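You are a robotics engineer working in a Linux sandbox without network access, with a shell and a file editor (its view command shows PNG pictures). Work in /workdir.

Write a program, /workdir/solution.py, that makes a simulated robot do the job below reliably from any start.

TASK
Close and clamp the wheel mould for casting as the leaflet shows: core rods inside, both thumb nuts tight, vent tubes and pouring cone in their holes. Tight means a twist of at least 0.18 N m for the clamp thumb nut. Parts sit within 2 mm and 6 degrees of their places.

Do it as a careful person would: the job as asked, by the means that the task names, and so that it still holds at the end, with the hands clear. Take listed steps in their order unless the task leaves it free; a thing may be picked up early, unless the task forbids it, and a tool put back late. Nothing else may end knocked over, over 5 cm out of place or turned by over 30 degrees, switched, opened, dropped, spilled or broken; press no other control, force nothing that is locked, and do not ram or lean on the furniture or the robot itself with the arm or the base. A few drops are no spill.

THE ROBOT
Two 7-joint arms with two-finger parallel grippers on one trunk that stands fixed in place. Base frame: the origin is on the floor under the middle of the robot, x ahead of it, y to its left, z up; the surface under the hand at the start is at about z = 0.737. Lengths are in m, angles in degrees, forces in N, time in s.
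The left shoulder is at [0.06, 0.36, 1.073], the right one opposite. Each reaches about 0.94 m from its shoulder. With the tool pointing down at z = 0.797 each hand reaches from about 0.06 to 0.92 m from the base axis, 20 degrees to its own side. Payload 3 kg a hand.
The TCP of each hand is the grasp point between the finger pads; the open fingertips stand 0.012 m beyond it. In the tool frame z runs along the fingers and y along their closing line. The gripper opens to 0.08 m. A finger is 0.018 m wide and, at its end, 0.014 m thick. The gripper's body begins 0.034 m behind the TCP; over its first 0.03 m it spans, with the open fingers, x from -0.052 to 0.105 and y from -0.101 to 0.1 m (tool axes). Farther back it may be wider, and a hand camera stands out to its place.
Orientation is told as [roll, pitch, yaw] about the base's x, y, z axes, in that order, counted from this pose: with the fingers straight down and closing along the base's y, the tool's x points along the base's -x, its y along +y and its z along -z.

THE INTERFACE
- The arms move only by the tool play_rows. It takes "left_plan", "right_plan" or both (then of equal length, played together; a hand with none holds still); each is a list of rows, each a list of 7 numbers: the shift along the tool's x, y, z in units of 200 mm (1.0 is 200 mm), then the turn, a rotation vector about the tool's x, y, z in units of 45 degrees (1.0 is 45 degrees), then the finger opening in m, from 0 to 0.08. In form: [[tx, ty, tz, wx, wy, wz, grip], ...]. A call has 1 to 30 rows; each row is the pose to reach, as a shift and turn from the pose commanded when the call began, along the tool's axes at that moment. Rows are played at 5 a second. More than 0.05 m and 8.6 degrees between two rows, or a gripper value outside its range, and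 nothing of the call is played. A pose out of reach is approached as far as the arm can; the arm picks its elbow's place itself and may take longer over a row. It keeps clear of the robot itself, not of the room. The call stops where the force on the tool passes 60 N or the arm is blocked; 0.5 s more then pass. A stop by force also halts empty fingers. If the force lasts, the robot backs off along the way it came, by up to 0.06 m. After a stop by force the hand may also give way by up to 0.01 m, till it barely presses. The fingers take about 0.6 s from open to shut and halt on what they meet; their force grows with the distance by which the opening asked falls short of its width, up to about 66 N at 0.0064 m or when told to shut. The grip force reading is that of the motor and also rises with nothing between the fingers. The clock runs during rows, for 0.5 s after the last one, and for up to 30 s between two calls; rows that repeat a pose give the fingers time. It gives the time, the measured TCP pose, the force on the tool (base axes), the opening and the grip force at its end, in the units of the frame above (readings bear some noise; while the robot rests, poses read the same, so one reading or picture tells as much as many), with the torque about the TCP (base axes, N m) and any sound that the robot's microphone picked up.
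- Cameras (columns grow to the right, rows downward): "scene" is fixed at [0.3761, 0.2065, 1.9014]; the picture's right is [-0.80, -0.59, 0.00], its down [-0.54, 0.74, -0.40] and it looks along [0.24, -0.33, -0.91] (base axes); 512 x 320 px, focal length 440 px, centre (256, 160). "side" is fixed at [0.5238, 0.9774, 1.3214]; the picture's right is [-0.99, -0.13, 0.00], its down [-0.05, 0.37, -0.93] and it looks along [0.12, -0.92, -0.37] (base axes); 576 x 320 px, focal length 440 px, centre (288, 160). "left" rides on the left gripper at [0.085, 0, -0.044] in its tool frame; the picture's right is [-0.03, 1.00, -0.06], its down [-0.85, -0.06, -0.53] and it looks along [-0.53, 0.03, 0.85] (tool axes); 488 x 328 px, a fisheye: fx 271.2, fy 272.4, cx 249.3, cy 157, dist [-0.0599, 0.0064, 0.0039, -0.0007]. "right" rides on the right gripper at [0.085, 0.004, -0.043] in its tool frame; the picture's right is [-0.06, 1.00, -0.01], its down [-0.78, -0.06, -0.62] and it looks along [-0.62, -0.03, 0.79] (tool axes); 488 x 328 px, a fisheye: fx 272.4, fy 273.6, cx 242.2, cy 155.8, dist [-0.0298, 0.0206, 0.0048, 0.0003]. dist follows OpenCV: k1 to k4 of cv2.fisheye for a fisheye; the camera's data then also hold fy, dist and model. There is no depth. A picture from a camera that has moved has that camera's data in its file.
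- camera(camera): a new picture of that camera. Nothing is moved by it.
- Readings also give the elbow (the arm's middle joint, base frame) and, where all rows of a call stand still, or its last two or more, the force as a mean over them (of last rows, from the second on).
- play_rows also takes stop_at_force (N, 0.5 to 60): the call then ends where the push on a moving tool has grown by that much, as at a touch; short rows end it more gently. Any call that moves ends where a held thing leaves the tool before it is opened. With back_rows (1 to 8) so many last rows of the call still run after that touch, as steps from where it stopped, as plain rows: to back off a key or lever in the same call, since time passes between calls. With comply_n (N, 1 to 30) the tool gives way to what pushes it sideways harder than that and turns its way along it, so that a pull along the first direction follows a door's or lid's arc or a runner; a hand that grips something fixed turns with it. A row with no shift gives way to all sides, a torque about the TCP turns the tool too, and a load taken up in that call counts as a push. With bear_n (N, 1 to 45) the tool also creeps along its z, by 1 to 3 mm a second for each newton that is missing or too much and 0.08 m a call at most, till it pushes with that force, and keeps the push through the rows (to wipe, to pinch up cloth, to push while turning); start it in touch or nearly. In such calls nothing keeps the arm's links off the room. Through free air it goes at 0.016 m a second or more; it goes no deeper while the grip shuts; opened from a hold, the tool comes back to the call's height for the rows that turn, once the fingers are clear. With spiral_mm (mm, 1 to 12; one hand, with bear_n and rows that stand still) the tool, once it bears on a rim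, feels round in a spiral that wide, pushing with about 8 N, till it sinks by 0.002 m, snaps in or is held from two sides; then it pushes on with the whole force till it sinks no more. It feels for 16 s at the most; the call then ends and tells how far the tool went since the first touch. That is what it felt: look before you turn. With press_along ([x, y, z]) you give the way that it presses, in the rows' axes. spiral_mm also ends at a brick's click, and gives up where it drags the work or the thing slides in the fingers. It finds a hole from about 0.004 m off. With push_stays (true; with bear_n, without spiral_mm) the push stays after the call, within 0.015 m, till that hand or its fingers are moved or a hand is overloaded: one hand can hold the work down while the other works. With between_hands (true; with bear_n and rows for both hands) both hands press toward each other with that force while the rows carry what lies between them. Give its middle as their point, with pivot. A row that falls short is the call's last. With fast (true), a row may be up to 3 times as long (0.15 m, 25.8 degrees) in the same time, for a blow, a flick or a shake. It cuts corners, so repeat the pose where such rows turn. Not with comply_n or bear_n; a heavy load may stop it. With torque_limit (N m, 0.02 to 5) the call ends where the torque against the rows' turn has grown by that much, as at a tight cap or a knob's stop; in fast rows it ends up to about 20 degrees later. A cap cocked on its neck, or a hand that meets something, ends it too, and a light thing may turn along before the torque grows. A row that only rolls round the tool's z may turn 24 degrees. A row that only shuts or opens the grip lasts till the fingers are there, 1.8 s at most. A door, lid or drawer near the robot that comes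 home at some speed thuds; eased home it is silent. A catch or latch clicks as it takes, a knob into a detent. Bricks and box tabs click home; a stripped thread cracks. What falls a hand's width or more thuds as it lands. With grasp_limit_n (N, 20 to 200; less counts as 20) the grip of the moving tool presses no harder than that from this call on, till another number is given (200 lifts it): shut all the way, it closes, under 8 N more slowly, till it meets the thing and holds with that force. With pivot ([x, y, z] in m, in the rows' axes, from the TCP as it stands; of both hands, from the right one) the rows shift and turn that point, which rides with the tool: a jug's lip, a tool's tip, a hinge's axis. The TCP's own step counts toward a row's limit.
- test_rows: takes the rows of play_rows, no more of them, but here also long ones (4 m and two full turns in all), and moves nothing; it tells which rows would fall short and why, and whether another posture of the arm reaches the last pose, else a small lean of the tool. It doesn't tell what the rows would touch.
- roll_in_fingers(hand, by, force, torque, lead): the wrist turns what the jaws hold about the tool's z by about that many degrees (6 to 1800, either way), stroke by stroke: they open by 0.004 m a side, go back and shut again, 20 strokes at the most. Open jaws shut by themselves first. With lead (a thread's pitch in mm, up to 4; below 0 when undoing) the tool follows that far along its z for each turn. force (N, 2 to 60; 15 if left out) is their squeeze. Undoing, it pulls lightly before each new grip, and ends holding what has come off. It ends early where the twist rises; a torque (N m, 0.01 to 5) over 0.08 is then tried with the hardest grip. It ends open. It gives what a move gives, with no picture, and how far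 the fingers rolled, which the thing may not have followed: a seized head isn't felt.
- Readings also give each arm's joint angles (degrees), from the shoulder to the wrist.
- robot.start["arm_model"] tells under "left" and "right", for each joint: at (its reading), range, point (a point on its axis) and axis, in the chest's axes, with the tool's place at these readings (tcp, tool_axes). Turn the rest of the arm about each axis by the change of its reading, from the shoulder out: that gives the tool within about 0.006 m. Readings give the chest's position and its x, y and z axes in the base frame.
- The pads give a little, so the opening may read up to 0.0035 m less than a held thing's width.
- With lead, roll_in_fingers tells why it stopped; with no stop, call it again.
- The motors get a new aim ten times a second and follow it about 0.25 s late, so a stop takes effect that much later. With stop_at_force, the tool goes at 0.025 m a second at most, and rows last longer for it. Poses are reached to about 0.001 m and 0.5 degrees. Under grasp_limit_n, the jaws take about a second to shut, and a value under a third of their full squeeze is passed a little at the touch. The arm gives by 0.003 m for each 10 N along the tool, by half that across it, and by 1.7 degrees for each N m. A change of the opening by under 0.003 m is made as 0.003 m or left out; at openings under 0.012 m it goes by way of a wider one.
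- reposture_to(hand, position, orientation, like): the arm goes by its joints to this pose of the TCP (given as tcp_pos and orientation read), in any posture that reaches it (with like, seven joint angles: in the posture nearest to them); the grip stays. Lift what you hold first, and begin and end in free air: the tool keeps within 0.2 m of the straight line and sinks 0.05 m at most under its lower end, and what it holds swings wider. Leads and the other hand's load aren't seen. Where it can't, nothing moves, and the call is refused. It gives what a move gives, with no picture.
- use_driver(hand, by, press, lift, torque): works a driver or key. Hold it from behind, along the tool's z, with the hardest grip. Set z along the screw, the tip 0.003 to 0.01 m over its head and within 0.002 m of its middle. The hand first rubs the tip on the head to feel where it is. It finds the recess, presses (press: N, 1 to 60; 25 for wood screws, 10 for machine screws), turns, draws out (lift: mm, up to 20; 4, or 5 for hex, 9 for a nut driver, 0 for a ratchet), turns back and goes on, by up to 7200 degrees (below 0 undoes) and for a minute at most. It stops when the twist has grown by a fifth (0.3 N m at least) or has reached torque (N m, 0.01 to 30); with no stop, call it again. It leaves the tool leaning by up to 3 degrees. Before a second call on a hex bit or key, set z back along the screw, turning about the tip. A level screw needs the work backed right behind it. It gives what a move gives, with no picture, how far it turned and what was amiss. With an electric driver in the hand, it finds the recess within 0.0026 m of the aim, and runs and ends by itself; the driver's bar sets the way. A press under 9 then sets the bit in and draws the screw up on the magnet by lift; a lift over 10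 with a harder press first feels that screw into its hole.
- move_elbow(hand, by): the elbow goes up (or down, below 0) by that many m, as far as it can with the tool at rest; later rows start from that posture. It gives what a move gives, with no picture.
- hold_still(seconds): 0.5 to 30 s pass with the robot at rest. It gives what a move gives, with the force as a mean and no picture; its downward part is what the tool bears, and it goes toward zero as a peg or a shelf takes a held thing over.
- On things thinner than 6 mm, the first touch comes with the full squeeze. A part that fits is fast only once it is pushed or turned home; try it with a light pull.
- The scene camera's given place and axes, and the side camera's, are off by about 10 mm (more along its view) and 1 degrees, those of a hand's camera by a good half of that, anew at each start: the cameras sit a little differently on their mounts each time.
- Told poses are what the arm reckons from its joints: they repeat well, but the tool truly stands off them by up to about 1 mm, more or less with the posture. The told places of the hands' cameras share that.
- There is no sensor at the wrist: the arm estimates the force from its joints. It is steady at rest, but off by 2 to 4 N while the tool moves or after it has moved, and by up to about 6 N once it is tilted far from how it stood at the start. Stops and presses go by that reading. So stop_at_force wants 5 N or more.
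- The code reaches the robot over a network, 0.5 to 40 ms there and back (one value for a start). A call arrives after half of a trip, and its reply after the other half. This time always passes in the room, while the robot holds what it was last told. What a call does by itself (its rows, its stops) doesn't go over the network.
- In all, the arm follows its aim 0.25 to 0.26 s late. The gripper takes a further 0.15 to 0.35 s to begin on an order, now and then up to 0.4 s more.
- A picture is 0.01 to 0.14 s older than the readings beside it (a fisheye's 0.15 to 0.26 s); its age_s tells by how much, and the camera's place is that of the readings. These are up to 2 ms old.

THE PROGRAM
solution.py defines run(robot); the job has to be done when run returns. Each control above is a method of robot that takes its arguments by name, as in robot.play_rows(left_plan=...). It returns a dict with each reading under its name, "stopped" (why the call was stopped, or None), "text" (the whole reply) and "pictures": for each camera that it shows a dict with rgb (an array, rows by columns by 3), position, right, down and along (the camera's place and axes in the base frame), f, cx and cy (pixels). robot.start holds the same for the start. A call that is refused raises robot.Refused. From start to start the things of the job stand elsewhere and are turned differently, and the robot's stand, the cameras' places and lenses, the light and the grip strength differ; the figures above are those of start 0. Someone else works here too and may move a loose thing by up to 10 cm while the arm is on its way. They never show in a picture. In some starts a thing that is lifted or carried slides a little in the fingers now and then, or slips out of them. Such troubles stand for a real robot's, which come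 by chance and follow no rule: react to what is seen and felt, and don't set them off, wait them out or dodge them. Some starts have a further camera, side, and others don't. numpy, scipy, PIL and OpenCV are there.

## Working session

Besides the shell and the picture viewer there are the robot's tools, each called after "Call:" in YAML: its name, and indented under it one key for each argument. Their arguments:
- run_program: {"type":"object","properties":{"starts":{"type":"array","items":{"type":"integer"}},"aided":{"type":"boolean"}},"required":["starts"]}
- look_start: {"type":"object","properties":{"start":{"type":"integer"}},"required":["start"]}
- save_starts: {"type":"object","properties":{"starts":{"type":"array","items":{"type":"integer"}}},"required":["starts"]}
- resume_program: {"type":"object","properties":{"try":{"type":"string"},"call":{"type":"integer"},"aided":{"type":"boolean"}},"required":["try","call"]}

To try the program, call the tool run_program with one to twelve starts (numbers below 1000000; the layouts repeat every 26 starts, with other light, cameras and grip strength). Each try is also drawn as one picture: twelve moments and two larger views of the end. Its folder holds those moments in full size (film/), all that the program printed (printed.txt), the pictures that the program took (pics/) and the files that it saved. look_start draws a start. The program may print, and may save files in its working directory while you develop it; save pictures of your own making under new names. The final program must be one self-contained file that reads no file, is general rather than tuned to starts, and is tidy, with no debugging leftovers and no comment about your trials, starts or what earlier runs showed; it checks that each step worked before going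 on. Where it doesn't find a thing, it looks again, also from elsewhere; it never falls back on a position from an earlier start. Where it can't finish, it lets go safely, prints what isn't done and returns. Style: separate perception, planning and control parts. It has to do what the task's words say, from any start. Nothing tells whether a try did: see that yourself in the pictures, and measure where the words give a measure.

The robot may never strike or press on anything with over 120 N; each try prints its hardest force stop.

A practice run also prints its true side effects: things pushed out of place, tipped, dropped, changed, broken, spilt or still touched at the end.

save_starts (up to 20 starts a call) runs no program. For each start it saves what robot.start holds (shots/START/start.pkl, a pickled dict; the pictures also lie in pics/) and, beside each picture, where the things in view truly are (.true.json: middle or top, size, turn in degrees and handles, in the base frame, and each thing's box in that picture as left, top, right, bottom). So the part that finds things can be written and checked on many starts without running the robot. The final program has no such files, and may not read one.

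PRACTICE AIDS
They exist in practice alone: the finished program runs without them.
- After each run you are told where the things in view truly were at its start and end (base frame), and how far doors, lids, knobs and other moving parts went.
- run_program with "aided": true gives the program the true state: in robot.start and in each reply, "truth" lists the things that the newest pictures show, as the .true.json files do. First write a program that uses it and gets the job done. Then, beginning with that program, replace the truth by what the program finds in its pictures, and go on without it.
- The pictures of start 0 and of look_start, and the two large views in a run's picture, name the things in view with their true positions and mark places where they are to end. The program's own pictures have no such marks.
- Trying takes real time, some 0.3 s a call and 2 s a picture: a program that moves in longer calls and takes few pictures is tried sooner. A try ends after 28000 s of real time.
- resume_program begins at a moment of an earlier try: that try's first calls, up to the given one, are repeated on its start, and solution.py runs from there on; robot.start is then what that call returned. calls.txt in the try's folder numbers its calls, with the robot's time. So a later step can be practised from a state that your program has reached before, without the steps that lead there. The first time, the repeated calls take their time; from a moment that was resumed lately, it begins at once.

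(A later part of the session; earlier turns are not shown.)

Call:
resume_program:
  try: "035_start7008"
  call: 186
  aided: true

```text
start 7008: the program ran to its end; ended at 565 s after 83 calls; force stops 0; side effects: none; picture: runs/036_start7008/film.png
truly, at the start (base frame, m): pink mould half middle [0.667, -0.144, 0.753], turned 75.0 degrees; blue mould half middle [0.677, 0.253, 0.751], turned 95.0 degrees; pressure plate middle [0.772, 0.018, 0.746], turned 87.0 degrees; brass core rod middle [0.779, 0.259, 0.757], turned 153.0 degrees; vent tube middle [0.791, 0.16, 0.771], turned -14.0 degrees; brass core rod middle [0.768, 0.195, 0.757], turned 151.0 degrees; vent tube middle [0.789, 0.117, 0.771], turned 99.0 degrees; pouring cone middle [0.848, -0.174, 0.765], turned -88.0 degrees; clamp thumb nut middle [0.746, -0.111, 0.749], turned 103.0 degrees; clamp thumb nut middle [0.774, -0.324, 0.749], turned 172.0 degrees; clamp bed middle [0.677, 0.011, 0.772], turned -93.0 degrees; teal project board middle [0.721, 0.009, 0.746], turned -93.0 degrees
truly, at the end (base frame, m): pink mould half middle [0.677, 0.011, 0.763], turned 87.0 degrees; blue mould half middle [0.677, 0.012, 0.778], turned 87.0 degrees; pressure plate middle [0.678, 0.011, 0.791], turned 87.0 degrees; brass core rod middle [0.678, 0.035, 0.77], turned 135.0 degrees; vent tube middle [0.791, 0.16, 0.771], turned -14.0 degrees; brass core rod middle [0.676, -0.012, 0.77], turned 134.0 degrees; vent tube middle [0.789, 0.117, 0.771], turned 99.0 degrees; pouring cone middle [0.848, -0.174, 0.765], turned -88.0 degrees; clamp thumb nut middle [0.746, -0.111, 0.749], turned 103.0 degrees; clamp thumb nut middle [0.774, -0.324, 0.749], turned 172.0 degrees
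[]
cpu 90
```

```bash
cd /workdir && cat runs/036_start7008/notes.txt | head -80; ls; cat build.sh; wc -l src/*
```

```text
[17 t=380]   guess wooden rack 0.985 @792.3,181.8,742.7
[17 t=380]   guess wooden stand 0.925 @775.8,-139.5,742.9
[17 t=380]   guess pressure plate 0.996 e-0.0,0.2,-0.2,y0.1
[17 t=380]   guess thumb nut 0.749 e-0.2,0.0,0.2
[17 t=380]   guess thumb nut 0.261 e155.8,4.9,0.2
[17 t=380]   guess thumb nut 0.356 e157.2,-50.9,-0.5
[17 t=380]   guess thumb nut 0.758 e-0.8,-0.2,0.1
[17 t=380]   guess thumb nut 0.752 e-0.3,0.0,0.3
[17 t=380]   guess thumb nut 0.423 e173.8,171.2,7.2
[17 t=380]   guess thumb nut 0.384 e-263.6,165.8,80.0
[17 t=380]   guess thumb nut 0.254 e-6.4,7.7,-6.4
[17 t=380]   guess thumb nut 0.319 e-0.2,7.0,-6.4
[17 t=380]   guess thumb nut 0.461 e98.7,-65.6,-9.6
[17 t=380]   guess thumb nut 0.752 e-0.3,-0.0,0.3
[17 t=380]   guess thumb nut 0.312 e154.8,4.5,-2.6
[17 t=380]   guess thumb nut 0.393 e157.7,-52.1,-2.6
[17 t=380]   guess thumb nut 0.248 e171.3,153.0,7.4
[17 t=380]   guess thumb nut 0.441 e148.9,1.8,3.9
[17 t=380]   guess thumb nut 0.485 e147.3,-47.7,4.3
[17 t=380]   guess thumb nut 0.246 e164.2,147.2,9.5
[17 t=380]   guess thumb nut 0.34 e138.7,120.7,10.2
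[17 t=380]   guess thumb nut 0.315 e173.1,198.5,12.9
[17 t=380]   guess thumb nut 0.283 e170.5,196.1,17.0
[17 t=380]   guess thumb nut 0.236 e167.4,24.3,18.2
[17 t=380]   guess thumb nut 0.282 e138.9,122.1,19.4
[17 t=380]   guess thumb nut 0.447 e141.8,122.0,25.5
[17 t=380]   guess thumb nut 0.315 e168.1,23.4,27.8
[17 t=380]   guess thumb nut 0.311 e186.8,131.6,27.3
[17 t=380]   guess thumb nut 0.268 e175.9,129.2,31.0
[17 t=380]   guess thumb nut 0.435 e101.2,-62.9,31.5
[17 t=380]   guess thumb nut 0.294 e42.9,226.6,32.6
[17 t=380]   guess thumb nut 0.274 e181.9,-0.1,43.8
[17 t=380]   guess thumb nut 0.4 e185.1,-68.5,39.0
[17 t=380]   guess thumb nut 0.364 e184.6,-20.5,38.7
[17 t=380]   guess thumb nut 0.38 e175.2,-67.4,46.8
[17 t=380]   guess thumb nut 0.3 e177.5,7.5,46.9
[17 t=380]   guess thumb nut 0.392 e178.1,-21.2,46.3
[17 t=380]   guess thumb nut 0.371 e191.4,209.4,52.5
[17 t=380]   guess thumb nut 0.348 e197.1,40.6,54.2
[17 t=380]   guess thumb nut 0.329 e169.5,-30.7,56.5
[17 t=380]   guess thumb nut 0.474 e189.9,53.5,60.0
[17 t=380]   guess thumb nut 0.262 e-39.5,270.9,62.4
[17 t=380]   guess thumb nut 0.452 e189.1,12.5,60.2
[17 t=380]   guess pouring cone 0.648 e-0.6,0.0,0.8
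[17 t=380]   guess pouring cone 0.271 e85.1,193.0,-0.7
[17 t=380]   guess pouring cone 0.171 e61.0,82.7,-1.6
[17 t=380]   guess pouring cone 0.157 e-52.6,301.7,28.8
[17 t=380]   guess pouring cone 0.142 e-59.4,331.1,29.1
[17 t=380]   guess pouring cone 0.149 e-74.6,221.4,62.5
[17 t=380]   guess pouring cone 0.115 e-62.0,321.6,35.5
[17 t=380]   guess vent tube 0.9 e0.0,-0.2,-1.4
[17 t=380]   guess vent tube 0.886 e-0.3,-0.6,-1.4
[17 t=380] survey 8 8 late e-0.0,0.2,-0.2,y0.1  nut e-0.8,-0.2,0.1  nut e-0.3,0.0,0.3 cone e-0.6,0.0,0.8 tube e0.0,-0.2,-0.6 tube e-0.3,-0.6,-0.6
[17 t=380] ===== pressure plate pressure plate slide right 20.4 [  1. -40. 181.] [  1. -40. 181.]
[22 t=421]   located 0.99 e0.2,0.2,0.2,y0.2 [ 0.26 -0.04  0.43]
[25 t=434]   slide [-39.99  -0.8    0.  ] [-0.6 -1.5  0.5]
[26 t=437]   slid [ 0.6 -2.7  0.2] e-2.0,0.4,-0.2,y0.1
[48 t=484]   guess wooden rack 0.982 @792.3,181.9,742.7
[48 t=484]   guess wooden stand 0.915 @775.9,-139.5,742.9
[48 t=484]   guess pressure plate 0.993 e-0.1,-0.3,-0.2,y0.3
[48 t=484]   guess thumb nut 0.763 e-0.1,-0.0,0.4
[48 t=484]   guess thumb nut 0.375 e157.3,-51.3,-0.5
[48 t=484]   guess thumb nut 0.321 e158.0,3.0,-0.3
[48 t=484]   guess thumb nut 0.758 e-0.6,-0.3,0.1
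[48 t=484]   guess thumb nut 0.749 e-0.1,-0.0,0.5
[48 t=484]   guess thumb nut 0.453 e172.7,168.7,8.3
[48 t=484]   guess thumb nut 0.408 e-262.2,167.2,81.3
[48 t=484]   guess thumb nut 0.349 e-6.8,6.3,-12.4
[48 t=484]   guess thumb nut 0.269 e-2.0,7.2,-11.7
[48 t=484]   guess thumb nut 0.489 e98.1,-67.1,-9.7
[48 t=484]   guess thumb nut 0.763 e-0.1,-0.0,0.5
[48 t=484]   guess thumb nut 0.363 e157.5,-52.0,-0.2
[48 t=484]   guess thumb nut 0.335 e157.6,2.5,-0.1
[48 t=484]   guess thumb nut 0.286 e172.1,153.3,4.8
[48 t=484]   guess thumb nut 0.452 e149.1,-49.6,3.6
[48 t=484]   guess thumb nut 0.472 e148.5,3.1,4.4
[48 t=484]   guess thumb nut 0.364 e139.1,120.7,10.3
[48 t=484]   guess thumb nut 0.273 e165.0,145.9,9.7
[48 t=484]   guess thumb nut 0.321 e173.4,197.6,14.4
[48 t=484]   guess thumb nut 0.286 e170.9,196.2,18.7
build.sh
cache
dev
final_032.py
pics
runs
shots
solution.py
src
start0
tools
view
#!/bin/sh
# build.sh [dev files]  |  build.sh final
cd /workdir
if [ "$1" = final ]; then cat src/*.py | grep -v '^ *note(' > solution.py; else cat src/*.py "$@" dev/wrap.py > solution.py; fi
python3 -c "import ast;ast.parse(open('/workdir/solution.py').read())" && wc -l solution.py
  291 src/10_shapes.py
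  316 src/20_fit.py
  272 src/30_find.py
   57 src/35_scene.py
  291 src/40_plan.py
  122 src/50_arm.py
  299 src/55_hand.py
  257 src/60_job.py
 1905 total
```

```bash
cd /workdir && cat src/60_job.py
```

```text
# ======================================================================================================
# The job
# ======================================================================================================

# A step of the leaflet: the part, the part that takes it, the place of its foot there, and the level where it enters.
Step = namedtuple("Step", "shape host seat entry")
CLOSING = [Step(PINK_HALF, BED, (0, 0, BED_FLOOR), FENCE_TOP),
           *[Step(ROD, PINK_HALF, (*sign * CORE[:2], CORE_FLOOR), HUB_HEIGHT) for sign in BOTH],
           Step(BLUE_HALF, PINK_HALF, (0, 0, HALF_HEIGHT), CORE_FLOOR + ROD.height),
           Step(PLATE, BED, (0, 0, BED_FLOOR + 2 * HALF_HEIGHT), STUD_TOP),
           *[Step(NUT, BED, (*sign * STUD[:2], STUD_TOP - 1), STUD_TOP) for sign in BOTH]]
VENTING = [*[Step(TUBE, BLUE_HALF, (*sign * VENT[:2], VENT_FLOOR), HALF_HEIGHT + PLATE_HEIGHT) for sign in BOTH],
           Step(CONE, BLUE_HALF, (0, 0, VENT_FLOOR), HALF_HEIGHT + PLATE_HEIGHT)]

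# Rounds of views for each hand: how far ahead of the mat's middle, how far out, and turned how far outward.
ROUNDS = (((-0.08, 0.08, 0), (0.08, 0.06, -90), (0.05, 0.27, -90), (-0.08, 0.27, 0)),
          ((-0.19, 0.05, -20), (0.02, 0.02, -160), (0.0, 0.17, 45), (-0.04, 0.24, -140), (-0.17, 0.33, 20)),
          ((-0.13, 0.0, -70), (0.04, 0.0, -30), (0.08, 0.15, -150), (-0.13, 0.17, 50), (-0.02, 0.38, -60)))
TABLE_HEIGHT = 0.737
TIGHT = 0.18


class Job:
    """The tasks in their order. After a setback the hands are freed and everything is looked at again."""

    SETBACKS_A_TASK = 7

    def __init__(self, robot):
        self.robot, readings = robot, dict(robot.start)
        self.scene = Scene(Mat(upright((0.65, 0, TABLE_HEIGHT + 0.008)), 0.15, 0.35))
        self.hands = {side: Hand(robot, side, readings, self.scene) for side in ("left", "right")}
        self.reaches = {side: hand.reach for side, hand in self.hands.items()}
        self.other_rounds = itertools.cycle(ROUNDS[1:])
        self.placed, self.done, self.setbacks = {}, set(), Counter()
        self.tasks = {(self.free_hands,): "free the hands", (self.find_work,): "find the clamp bed",
                      (self.survey,): "find the parts"}
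        for step in CLOSING + VENTING:
            self.tasks[self.fit_part, step] = f"fit the {step.shape.name}"
            if step.shape is NUT:
                self.tasks[self.run_down, step] = "run the thumb nut down"
            if step is CLOSING[-1]:
                self.tasks[(self.clamp,)] = "tighten both thumb nuts"
        self.tasks[(self.inspect,)] = "check the finished mould"

    def use(self, side):
        """One hand, with the other out of its way."""
        for hand in self.hands.values():
            if hand.side != side:
                hand.park()
        return self.hands[side]

    def sides_by_distance(self, point):
        return sorted(self.hands, key=lambda side: np.linalg.norm(point - self.reaches[side].shoulder))

    def free_hands(self):
        """Lift the hands clear, and put down what one of them still holds."""
        for hand in sorted(self.hands.values(), key=lambda each: bool(each.load)):
            if hand.load:
                self.use(hand.side).set_down(plan_put_down(hand.load, hand.grip, hand.reach, self.scene))
            elif hand.grip:
                hand.let_go()

    def find_work(self):
        """Find the mat and the bed, and calibrate both hands on the bed so that they agree there."""
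        scene, picture = self.scene, self.robot.camera(camera="scene")["pictures"]["scene"]
        views = [View(picture, Mount(told_pose(picture)), np.eye(4))] + [hand.look() for hand in self.hands.values()]
        scene.mould, mat = [], find_mat(views, scene.mat.pose)
        scene.mat = mat or scene.mat
        for side, aside in (("left", 0.0), ("right", -0.12), ("left", 0.12)):
            view = self.use(side).view_from(tool_pose(transform(scene.mat.pose, (-0.07, aside, 0.18)), 0))
            bed = mat and find_bed(view, mat)
            if bed:
                break
        else:
            raise Setback("the clamp bed is not to be seen")
        scene.mould, (near, far) = [bed], self.sides_by_distance(bed.origin)
        self.use(near).calibrate(bed, 0.03)
        scene.mat = mat._replace(pose=at_height(mat.pose, bed.origin[2]))
        second, twin = self.use(far), bed.at(bed.pose)
        second.calibrate(twin, 1e-5)
        second.offset = bed.origin - twin.origin
        second.aim = shifted(second.aim, second.offset)

    def look_round(self, poses):
        """Views of the mat, each hand taking those of its own half."""
        views = []
        for side, (ahead, out, yaw) in itertools.product(self.hands, poses):
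            outward = self.reaches[side].outward
            pose = self.scene.mat.pose @ tool_pose((ahead, out * outward, 0.176), yaw * outward)
            views.append(self.use(side).view_from(pose))
        return views

    def survey(self):
        """Look over the whole mat, and from elsewhere too if something is missing or a task keeps failing."""
        wanted = [step.shape for step in CLOSING + VENTING if step not in self.placed]
        views = self.look_round(ROUNDS[0])
        if any(self.setbacks[task] > 1 for task in self.pending()) or self.scene.update(views, wanted):
            if BED in self.scene.update(views + self.look_round(next(self.other_rounds)), wanted):
                raise Setback("the mould is not to be seen")

    def fetch(self, step):
        """Take a step's part in a grip that suits its seat. Tells the hand and the seat's pose."""
        scene = self.scene
        host = scene.fitted(step.host)[0]
        for _ in range(8):
            parts = [part for part in scene.loose if part.shape is step.shape]
            if not parts:
                raise Setback(f"the {step.shape.name} is not to be seen")
            kind, move = plan_step(parts, scene.seat(step), self.reaches, scene)
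            note('=====', step.shape.name, move.part.shape.name, kind, move.side, round(move.cost, 1), 'handover' if move.pickup else self.reaches[move.side].angles(move.start @ move.grip.hold).round(), self.reaches[move.side].angles(move.goal @ move.grip.hold).round())
            hand, seat = self.use(move.side), inverse(host.pose) @ move.goal
            if kind == "slide":
                hand.slide(move)
                self.survey()
                continue
            if kind == "fit":
                self.check_inserts(hand.measure_mould(move.goal @ move.grip.hold))
            if move.pickup:
                self.use(move.pickup.side).take(move.pickup)
                hand.take_over(self.hands[move.pickup.side], move.grip)
            else:
                hand.take(move)
            if kind == "fit":
                return hand, host.pose @ seat
            hand.set_down(move.goal)
        raise Setback(f"the {step.shape.name} cannot be taken")

    def accept(self, step, part, views):
        """Count a part to the mould if the views show it in its seat. Tells whether they do."""
        if is_there(part, views, self.scene.mould):
            self.scene.mould.append(part)
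            self.placed[step], self.scene.mishaps = part, 0
        return step in self.placed

    def strike_out(self, step):
        """Take back a step whose part is found missing."""
        self.scene.mould.remove(self.placed.pop(step))
        self.done -= {(self.fit_part, step), (self.run_down, step)}
        raise Setback(f"the {step.shape.name} is not in its place")

    def check_inserts(self, views):
        """See that the rods, the tubes and the cone still stand in their holes, as far as nothing covers them."""
        things = self.scene.things()
        for step, part in self.placed.items():
            if part.shape in INSERTS and sum(map(len, outlines([part], views, things))) > 50:
                if not is_there(part, views, things):
                    self.strike_out(step)

    def fit_part(self, step):
        """Put a part into its seat, unless it has got there already, and see that it is there."""
        scene = self.scene
        part = Part(step.shape, scene.seat(step), scene.bed.size)
        for loose in scene.loose:
            if loose.shape is step.shape and np.linalg.norm(loose.middle - part.middle) < 3 * MM:
                hand = self.use(self.sides_by_distance(part.origin)[0])
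                if self.accept(step, part, hand.measure_mould(tool_pose(part.origin, 0))):
                    scene.loose.remove(loose)
                    return
        hand, part.pose = self.fetch(step)
        hand.insert(part.pose, (step.entry - step.seat[2]) * part.size)
        if step.shape is NUT:
            hand.screw(part, 720)
            part.pose = at_height(part.pose, (hand.pose @ hand.load.pose)[2, 3])
        hand.let_go()
        views = [hand.view_from(hand.aim)]
        fit([*scene.mould, part], views, [*scene.things(), part], spread(5, 0.1, 0.02, 4), 14, (8, 5, 3, 2, 2))
        if not self.accept(step, part, views):
            raise Setback(f"the {step.shape.name} is not in its place")

    def run_down(self, step):
        """Run a nut down to just over the plate."""
        scene, nut = self.scene, self.placed[step]
        hand = self.use("left" if nut.origin[1] > scene.bed.origin[1] else "right")
        nut.pose = upright(nut.origin, hand.reach.easy_yaw(nut.origin))
        grip = grip_on(nut, 0, MARGINS[0])
        for _ in range(3):
            views = hand.measure_mould(nut.pose @ grip.hold)
            nut.pose = at_height(frame(nut.pose[:3, :3], scene.seat(step)[:3, 3]), nut.origin[2])
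            share = fit([nut], views, scene.things(), spread(FIXED, 3, FIXED, FIXED), 8)
            play = nut.origin[2] - scene.fitted(PLATE)[0].to_base(PLATE_HEIGHT * UP)[2]
            note('  nut over plate', round(share, 2), round(play / MM, 2), err(nut), true_of(nut)['foot_top_z'])
            if share < 0.35:
                self.strike_out(step)
            if play < 2.1 * MM:
                return
            hand.straddle(nut, grip)
            hand.screw(nut, (play - 1.5 * MM) / hand.THREAD_LEAD)
            nut.pose = at_height(nut.pose, (hand.pose @ inverse(grip.hold))[2, 3])
            hand.let_go()
        raise Setback("a thumb nut does not run down")

    def clamp(self):
        """Tighten the nuts by turns, each while the other hand holds the far end of the plate."""
        scene = self.scene
        plate = scene.fitted(PLATE)[0]
        for side, other_side in 2 * [("right", "left"), ("left", "right")]:
            worker, helper = self.hands[side], self.use(other_side)
            nut = max(scene.fitted(NUT), key=lambda part: part.origin[1] * worker.reach.outward)
            plate.pose = max(guises(PLATE, plate.pose), key=lambda pose: pose[:3, 0] @ (nut.origin - plate.origin))
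            helper.measure_mould(tool_pose(plate.origin, bearing(plate.pose[:3, 0])))
            helper.straddle(plate, grip_on(plate, 30, 2 * MARGINS[0], -68))
            helper.close_on(plate, 40)
            nut.pose = upright(nut.origin, bearing(-plate.pose[:3, 0]) + 30)
            note('===== tighten', side, err(nut), round(helper.gap / MM, 1))
            worker.straddle(nut, grip_on(nut, 0, MARGINS[0]))
            worker.tighten(nut, TIGHT)
            worker.let_go()
            worker.park()
            helper.let_go()

    def inspect(self):
        bed = self.scene.bed
        hand = self.use(self.sides_by_distance(bed.origin)[0])
        self.check_inserts(hand.measure_mould(tool_pose(bed.origin - (0.02, 0, 0), 0)))

    def pending(self):
        return [task for task in self.tasks if task not in self.done]

    def attempt(self, action, *arguments):
        """Do something, and tell whether it worked."""
        try:
            action(*arguments)
        except (Setback, self.robot.Refused) as setback:
            print(f"Setback: {setback}.")
            note('SETBACK', setback)
            self.scene.mishaps += isinstance(setback, Mishap)
            return False
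        return True

    def work(self):
        """Do the tasks, till all are done or one has failed too often."""
        while self.pending() and max(self.setbacks.values(), default=0) < self.SETBACKS_A_TASK:
            task = self.pending()[0]
            if self.attempt(*task):
                self.done.add(task)
            else:
                self.setbacks[task] += 1
                self.done -= {(self.free_hands,), (self.survey,)}

    def withdraw(self):
        """Let go of everything and take both hands away."""
        if any(self.attempt(self.free_hands) for _ in range(3)):
            self.done.add((self.free_hands,))
        for hand in self.hands.values():
            self.attempt(hand.park)


def run(robot):
    job = Job(robot)
    try:
        job.work()
    finally:
        job.withdraw()
    left = [job.tasks[task] for task in job.pending()]
    print(f"Not done: {', '.join(left)}." if left else "The mould is closed and clamped, with its tubes and cone in.")
```

```bash
cd /workdir && grep -v guess runs/036_start7008/notes.txt | head -60; cat src/40_plan.py
```

```text
[17 t=380] survey 8 8 late e-0.0,0.2,-0.2,y0.1  nut e-0.8,-0.2,0.1  nut e-0.3,0.0,0.3 cone e-0.6,0.0,0.8 tube e0.0,-0.2,-0.6 tube e-0.3,-0.6,-0.6
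[17 t=380] ===== pressure plate pressure plate slide right 20.4 [  1. -40. 181.] [  1. -40. 181.]
[22 t=421]   located 0.99 e0.2,0.2,0.2,y0.2 [ 0.26 -0.04  0.43]
[25 t=434]   slide [-39.99  -0.8    0.  ] [-0.6 -1.5  0.5]
[26 t=437]   slid [ 0.6 -2.7  0.2] e-2.0,0.4,-0.2,y0.1
[48 t=484] survey 8 8 late e-0.1,-0.3,-0.2,y0.3  nut e-0.1,-0.0,0.4  nut e-0.6,-0.3,0.1 cone e0.7,0.2,0.7 tube e-0.0,-0.2,-0.6 tube e-0.3,-0.7,-0.6
[48 t=484] ===== pressure plate pressure plate fit right 6.8 [14.  0. 91.] [14. -1. 87.]
[52 t=520]   mould 0.93 clam e-0.0,0.5,-0.6,y0.1 pink e-0.2,0.9,0.7,y-0.0 blue e-0.1,-0.2,-0.0,y-0.1
[56 t=525]   located 0.99 e0.2,-0.1,-0.4,y0.3 [ 0.22  0.27 -0.08]
[59 t=530]   hover 0.93 e0.1,-0.2,-0.4,y0.3
[62 t=534]   reached 0.0 [ 0.9 -1.  -0.4]
[65 t=537]   gripped e0.1,-0.3,-0.4,y0.3 46.3 46.4 33.2 [ 1.1 -1.  -0.4]
[68 t=542]   in hand 0.84 [ 0.03 -0.24 -0.09] [-0.24  0.09 -0.19] e-0.2,-0.1,0.0,y-0.3 46.3 mould 0.87
[72 t=549]    peck 0 [0. 0.] [-0.12 -0.18] depth 14.0
[73 t=553]     down [ 0.67 -0.31 -0.32] [ 1.1 -0.2  0.7]
[77 t=558]   result 0.93 [ 0.17  0.23 -0.24] 0.3 e-0.7,0.3,-0.0,y0.3
   [78] ! move_elbow right hand out of reach, approached as far as the arm can: row 1


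# ======================================================================================================
# Planning: what an arm reaches, what a hand would touch, and how to take each part
# ======================================================================================================

def tool_pose(origin, yaw, lean=0.0):
    """The tool with its camera looking toward `yaw` and its fingers leaning that way by `lean`."""
    return frame(rotation(yaw * UP) @ rotation([0, -lean, 0]) @ FINGERS_DOWN, origin)


class Reach:
    """The limits of one arm: how far it stretches and how far its wrist turns."""

    def __init__(self, start, side):
        model = start["arm_model"][side]
        points, along = np.array(model["point"]), np.array(model["tool_axes"][2])
        self.outward = 1 if side == "left" else -1
        self.shoulder = np.array(start["chest position"]) + points[0] @ np.array(start["chest axes"])
        self.length = np.linalg.norm(points[3] - points[0]) + np.linalg.norm(points[4] - points[3])
        hand = np.array(model["tcp"]) - points[4]
        self.hand_length, self.wrist_offset = hand @ along, np.linalg.norm(np.cross(hand, along))

    def spare(self, pose):
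        """How much farther the arm could stretch at a pose."""
        along, ray = pose[:3, 2], pose[:3, 3] - self.shoulder
        wrist = ray - self.hand_length * along - self.wrist_offset * unit(ray - (ray @ along) * along)
        return self.length - np.linalg.norm(wrist)

    def easy_yaw(self, point):
        """The yaw in the middle of the wrist's range: somewhat inward from looking away from the shoulder."""
        return bearing(point - self.shoulder) - 40 * self.outward

    def angles(self, pose):
        """A pose's tilt about the base's x and y, and its yaw as the wrist would reach it."""
        tilt, middle = swing(UP, -pose[:3, 2]), self.easy_yaw(pose[:3, 3])
        yaw = bearing(-(rotation(-tilt) @ pose[:3, 0]))
        return np.array([tilt[0], tilt[1], middle + wrapped(yaw - middle)])

    @staticmethod
    def axes(angles):
        return rotation([angles[0], angles[1], 0]) @ rotation(angles[2] * UP) @ FINGERS_DOWN

    def wrist_turn(self, pose):
        """How far the hand is turned anticlockwise from the middle of the wrist's range."""
        return self.angles(pose)[2] - self.easy_yaw(pose[:3, 3])

    def allows(self, pose):
        across = self.outward * (self.shoulder[1] - pose[1, 3])
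        return self.spare(pose) > 0.008 and abs(self.wrist_turn(pose)) < 122 and across < pose[0, 3] + 0.03

    def nearest(self, pose):
        """A pose, drawn toward the shoulder as far as it takes to reach it."""
        while self.spare(pose) < 0.01:
            pose = shifted(pose, 0.005 * unit((self.shoulder - pose[:3, 3]) * [1, 1, 0]))
        return pose


HAND_BODY = [Block((-30, -102, -120), (30, 102, -35)), Block((-54, -20, -120), (0, 20, -44)),
             Block((70, -20, -100), (100, 20, -44)), Block((30, -20, -110), (116, 20, -58)),
             Block((-60, -60, -260), (60, 60, -110))]
HAND_CORNERS = np.vstack([block.skin(1000) for block in HAND_BODY]) * MM

# How far down a standing part the fingertips may reach, and where a lying one is taken, in millimetres from its foot.
FINGERTIP_LEVEL = {PINK_HALF: 7.5, BLUE_HALF: 4.0, PLATE: 1.7, NUT: 3.0, ROD: 18.0, TUBE: 37.0, CONE: 33.0}
SIDE_GRIP_LEVEL = {ROD: 1.0, TUBE: 14.0, CONE: 8.5}
PITCHES = (0, 7, -7, 14, -14, 20, -20, 25, -25, 28, -28, 31, -31, 35, -35, 40, -40)
MARGINS = (12 * MM, 6 * MM)
NEAR = 0.16

# A grip: the tool's pose and its way out in the part's frame, the width gripped, and the fingers' opening round it.
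Grip = namedtuple("Grip", "hold way_out width opening")
# One hand's move of a part from one pose to another. A part that lies is picked up by the other hand first.
Move = namedtuple("Move", "cost side part grip start goal pickup", defaults=[None] * 6)
NO_MOVE = Move(np.inf)


def cheapest(moves):
    return min([NO_MOVE, *moves], key=lambda move: move.cost)


def guises(shape, pose):
    """The poses in which a part looks just the same."""
    return [pose @ upright((0, 0, 0), yaw) for yaw in range(0, 360, 8 if shape.round else 180)]


def fingertip_depth(lean):
    """How far the leaning fingers reach below the tool's origin."""
    return (12 * np.cos(np.radians(lean)) + 9 * abs(np.sin(np.radians(lean)))) * MM


def grip_on(part, pitch, margin, along=0.0):
    """A grip from above that closes along the part's y and leans about it."""
    place = np.array([along, 0, FINGERTIP_LEVEL[part.shape]]) * part.size + fingertip_depth(pitch) * UP
    width = 2 * part.shape.half_width * part.size
    return Grip(tool_pose(place, 0, pitch), UP, width, width + margin)


def side_grip(part, margin):
    """A grip on the lower end of a rod, a tube or the cone's stem, with the fingertips just past its axis."""
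    width = 2 * (STEM_RADIUS if part.shape is CONE else part.shape.half_width) * part.size
    hold = tool_pose((-11.7 * MM, 0, SIDE_GRIP_LEVEL[part.shape] * part.size), 0, 90)
    return Grip(hold, -hold[:3, 2], width, width + margin)


def is_side_grip(grip):
    return grip.way_out[2] < 0.5


def clearance(tool, opening, obstacles):
    """The least room between the hand and the obstacles' points on a straight way down to a pose."""
    obstacles = obstacles[np.linalg.norm((obstacles - tool[:3, 3])[:, :2], axis=1) < 0.22]
    local = transform(inverse(tool), np.vstack([obstacles - rise * UP for rise in (0, 0.02, 0.05)])) / MM
    local = local[(local[:, 2] < 25) & (np.abs(local[:, :2]) < 130).all(1)]
    return min(block.distance(local).min(initial=99) for block in HAND_BODY + finger_blocks(opening + 2 * MM)) * MM


def pose_cost(reach, tool, opening, around):
    """How awkward a pose is for an arm; infinite where it is out of reach or the hand has no room."""
    if not (reach.allows(tool) and reach.allows(shifted(tool, 0.1 * UP))) or tool[2, 2] > -0.6:
        return np.inf
    fingertips = transform(tool, [(x * 9 * MM, y * (opening / 2 + 14 * MM), 12 * MM) for x in BOTH for y in BOTH])
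    if fingertips[:, 2].min() < around.floor - 0.5 * MM:
        return np.inf
    room = min(clearance(tool, opening, around.points), transform(tool, HAND_CORNERS)[:, 2].min() - around.floor)
    if room < around.leeway:
        return np.inf
    from_straight = reach.wrist_turn(tool) - 25 * reach.outward
    return 4 * MM / min(room, 12 * MM) + (from_straight / 100) ** 2 + 0.01 / min(reach.spare(tool), 0.2)


def easiest(poses, reach, grip, around):
    """Of some poses of a part, the one that suits an arm and a grip best, with its cost."""
    costs = [pose_cost(reach, pose @ grip.hold, grip.opening, around) for pose in poses]
    return (min(costs), poses[np.argmin(costs)]) if poses else (np.inf, None)


def plan_carry(part, goals, reaches, around, pitches):
    """The best arm and grip from above to take a part to one of the goals."""
    best, starts = NO_MOVE, guises(part.shape, part.pose)
    offsets = (0.0,) if part.shape.round else (0.0, 15.0, -15.0, 30.0, -30.0)
    for margin, along, pitch, (side, reach) in itertools.product(MARGINS, offsets, pitches, reaches.items()):
        grip, ends = grip_on(part, pitch, margin, along), []
        cost = abs(pitch) / 5 + abs(along) / 6 + 2 * MARGINS.index(margin)
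        for choices in (starts, goals):
            if cost < best.cost:
                more, pose = easiest(choices, reach, grip, around)
                cost, ends = cost + more, [*ends, pose]
        best = cheapest([best, Move(cost, side, part, grip, *ends)])
    return best


def plan_hand_over(part, goals, reaches, around):
    """The best way for one hand to pick up a lying part, and for the other to take it on to one of the goals."""
    moves, grip = [], grip_on(part, 0, MARGINS[0])
    for giver, taker in itertools.permutations(reaches):
        onward, goal = easiest(goals, reaches[taker], grip, around)
        for sign, margin in itertools.product(BOTH if part.shape.slender else (1,), MARGINS):
            axis, first = sign * part.pose[:3, 2], side_grip(part, margin)
            across = unit(np.cross(UP, axis))
            start = frame(np.column_stack([np.cross(across, axis), across, axis]),
                          part.middle - part.shape.height / 2 * part.size * axis)
            cost = onward + easiest([start], reaches[giver], first, around)[0] + 2 * MARGINS.index(margin)
            moves.append(Move(cost, taker, part, grip, None, goal, Move(cost, giver, part, first, start)))
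    return cheapest(moves)


def plan_move(part, goals, reaches, around, pitches=PITCHES):
    goals = [pose for goal in goals for pose in guises(part.shape, goal)]
    if part.shape in INSERTS and tilt_of(part.pose) > 42:
        return plan_hand_over(part, goals, reaches, around)
    return plan_carry(part, goals, reaches, around, pitches)


def fingertips_at(place, yaw, lean):
    tool = tool_pose(place + fingertip_depth(lean) * UP, yaw, lean)
    return shifted(tool, -12 * MM * tool[:3, 2] * [1, 1, 0])


def sliding_poses(part, way):
    """Poses of the shut fingers that slide a part one way, with their costs: behind it, or bearing on its top."""
    skin, leans = part.skin(), (0, 15, -15, 28, -28, 40, -40)
    square = part.shape.round or abs(wrapped(bearing(way) - bearing(part.pose[:3, 0]), 90)) < 1
    if square and part.stands and part.shape not in INSERTS:
        for lean, yaw in itertools.product(leans, range(0, 360, 90)):
            tool = fingertips_at(part.origin + 2 * MM * UP, bearing(way) + yaw, lean)
            while clearance(tool, 0, skin) < 3 * MM:
                tool = shifted(tool, -2 * MM * way)
            yield abs(lean) / 10 + yaw % 180 / 90, tool
    top = skin[skin[:, 2] > skin[:, 2].max() - MM].mean(0)
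    ahead = ((skin - top) @ way).max() * way
    for lean, off, yaw in itertools.product(leans, (0, 0.6, -0.5), range(0, 360, 15)):
        yield 8 + abs(lean) / 10 + 4 * abs(off - 0.2), fingertips_at(top + off * ahead - 6 * MM * UP, yaw, lean)


def slides(part, around):
    """The shifts by which a part can be slid without running into anything, each with the room along it."""
    skin, lying = part.skin(), tilt_of(part.pose) > 42
    walls = KDTree(around.points[around.points[:, 2] > skin[:, 2].min() + 2 * MM])
    for yaw in range(0, 360, 180 if part.shape is NUT and lying else 45):
        shifts = np.arange(13)[:, None] * 5 * MM * heading(bearing(part.pose[:3, 2 if lying else 0]) + yaw)
        room = [walls.query(skin + shift)[0].min() for shift in shifts]
        for last in (4, 8, 12):
            if min(room[1:last + 1]) > min(room[0], 6 * MM) - MM:
                yield shifts[last], np.mean(room[1:last + 1])


def plan_slide(part, reaches, around, prospect):
    """How to slide a part to the pose with the best prospect. This also tips a nut off its rim."""
    best = NO_MOVE
    for shift, room in slides(part, around):
        move = NO_MOVE
        for (cost, tool), (side, reach) in itertools.product(sliding_poses(part, unit(shift)), reaches.items()):
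            for share in (0, 1, 0.5):
                if cost < min(move.cost, best.cost):
                    cost += pose_cost(reach, shifted(tool, share * shift), 0, around)
            if cost < move.cost:
                grip = Grip(inverse(part.pose) @ tool, part.pose[2, :3], 0.0, 0.0)
                move = Move(cost, side, part, grip, part.pose, shifted(part.pose, shift))
        if move.cost < best.cost:
            rest = prospect(part, move.goal) + 10 * MM / (room + MM) + 20 * np.linalg.norm(shift)
            best = cheapest([best, move._replace(cost=move.cost + rest)])
    return best


def free_spots(part, scene):
    """Poses on the near half of the mat in which a part can be put down, those next to the bed first."""
    mat = scene.mat
    spots = grid(mat.pose @ upright((-0.35 * mat.half_depth, 0, 0)), 0.065, mat.half_length - 0.07, 0.03).reshape(-1, 3)
    room = KDTree(scene.around(part).points[:, :2]).query(spots[:, :2])[0]
    room = np.minimum(room - part.shape.half_length * part.size, 0.05)
    order = np.argsort(np.linalg.norm(spots - scene.bed.origin, axis=1) - 5 * room)
    return [frame(mat.pose[:3, :3], spot) for spot in spots[order][room[order] > 0.012][:16]]


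def plan_put_down(load, grip, reach, scene):
    """Where a hand can get rid of its load. What is held from the side is laid flat."""
    lie = np.eye(4)
    if is_side_grip(grip):
        lie = frame(rotation([0, 90, 0]), (-grip.hold[2, 3], 0, 0))
    for spot in free_spots(load, scene):
        poses = [shifted(pose @ lie, 3 * MM * UP) for pose in guises(load.shape, spot)]
        cost, pose = easiest(poses, reach, grip, scene.around())
        if cost < np.inf:
            return pose
    raise Setback(f"there is no room to put the {load.shape.name} down")


def plan_step(parts, goal, reaches, scene):
    """The next move toward getting one of some like parts to a goal, and its kind: fit, aside or slide.

    A part that lies in the goal's way comes first. Where no grip serves both ends, the part is put down on a free
    spot, or else a neighbour is, or else it is slid clear.
    """
    def direct(part, *ignored):
        return plan_move(part, [goal], reaches, scene.around(part, *ignored), (0,) if part.shape is NUT else PITCHES)

    def aside(part, spots, *ignored):
        return plan_move(part, spots, reaches, scene.around(part, *ignored))

    def neighbours(part):
        near = [other for other in scene.loose if 0 < apart(other.pose, part.pose) < NEAR]
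        return sorted(near, key=lambda other: apart(other.pose, part.pose))

    def away_from(part, other):
        return aside(other, [spot for spot in free_spots(other, scene) if apart(spot, part.pose) > NEAR][:4])

    def prospect(part, pose):
        """The cost of going on from a pose. Where there is no grip either, nearer to the mat's middle is better."""
        return min(direct(part.at(pose), part).cost, 40 + 600 * apart(pose, scene.mat.pose))

    def choices():
        yield "fit", cheapest(map(direct, parts))
        for part in parts:
            stages = (spot for spot in free_spots(part, scene) if direct(part.at(spot), part).side)
            stages = list(itertools.islice(stages, 4))
            yield "aside", aside(part, stages)
            for other in neighbours(part):
                if aside(part, stages, other).side:
                    yield "aside", away_from(part, other)
        slide = cheapest(plan_slide(part, reaches, scene.around(part), prospect) for part in parts)
        if not slide.side or prospect(slide.part, slide.goal) > prospect(slide.part, slide.start):
            for other in neighbours(parts[0]):
                yield "aside", away_from(parts[0], other)
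        yield "slide", slide

    parts = [part for part in parts if np.linalg.norm((part.middle - goal[:3, 3])[:2]) < 0.05] or parts
    for kind, move in choices():
        if move.side:
            return kind, move
    raise Setback(f"there is no room to take the {parts[0].shape.name}")
```

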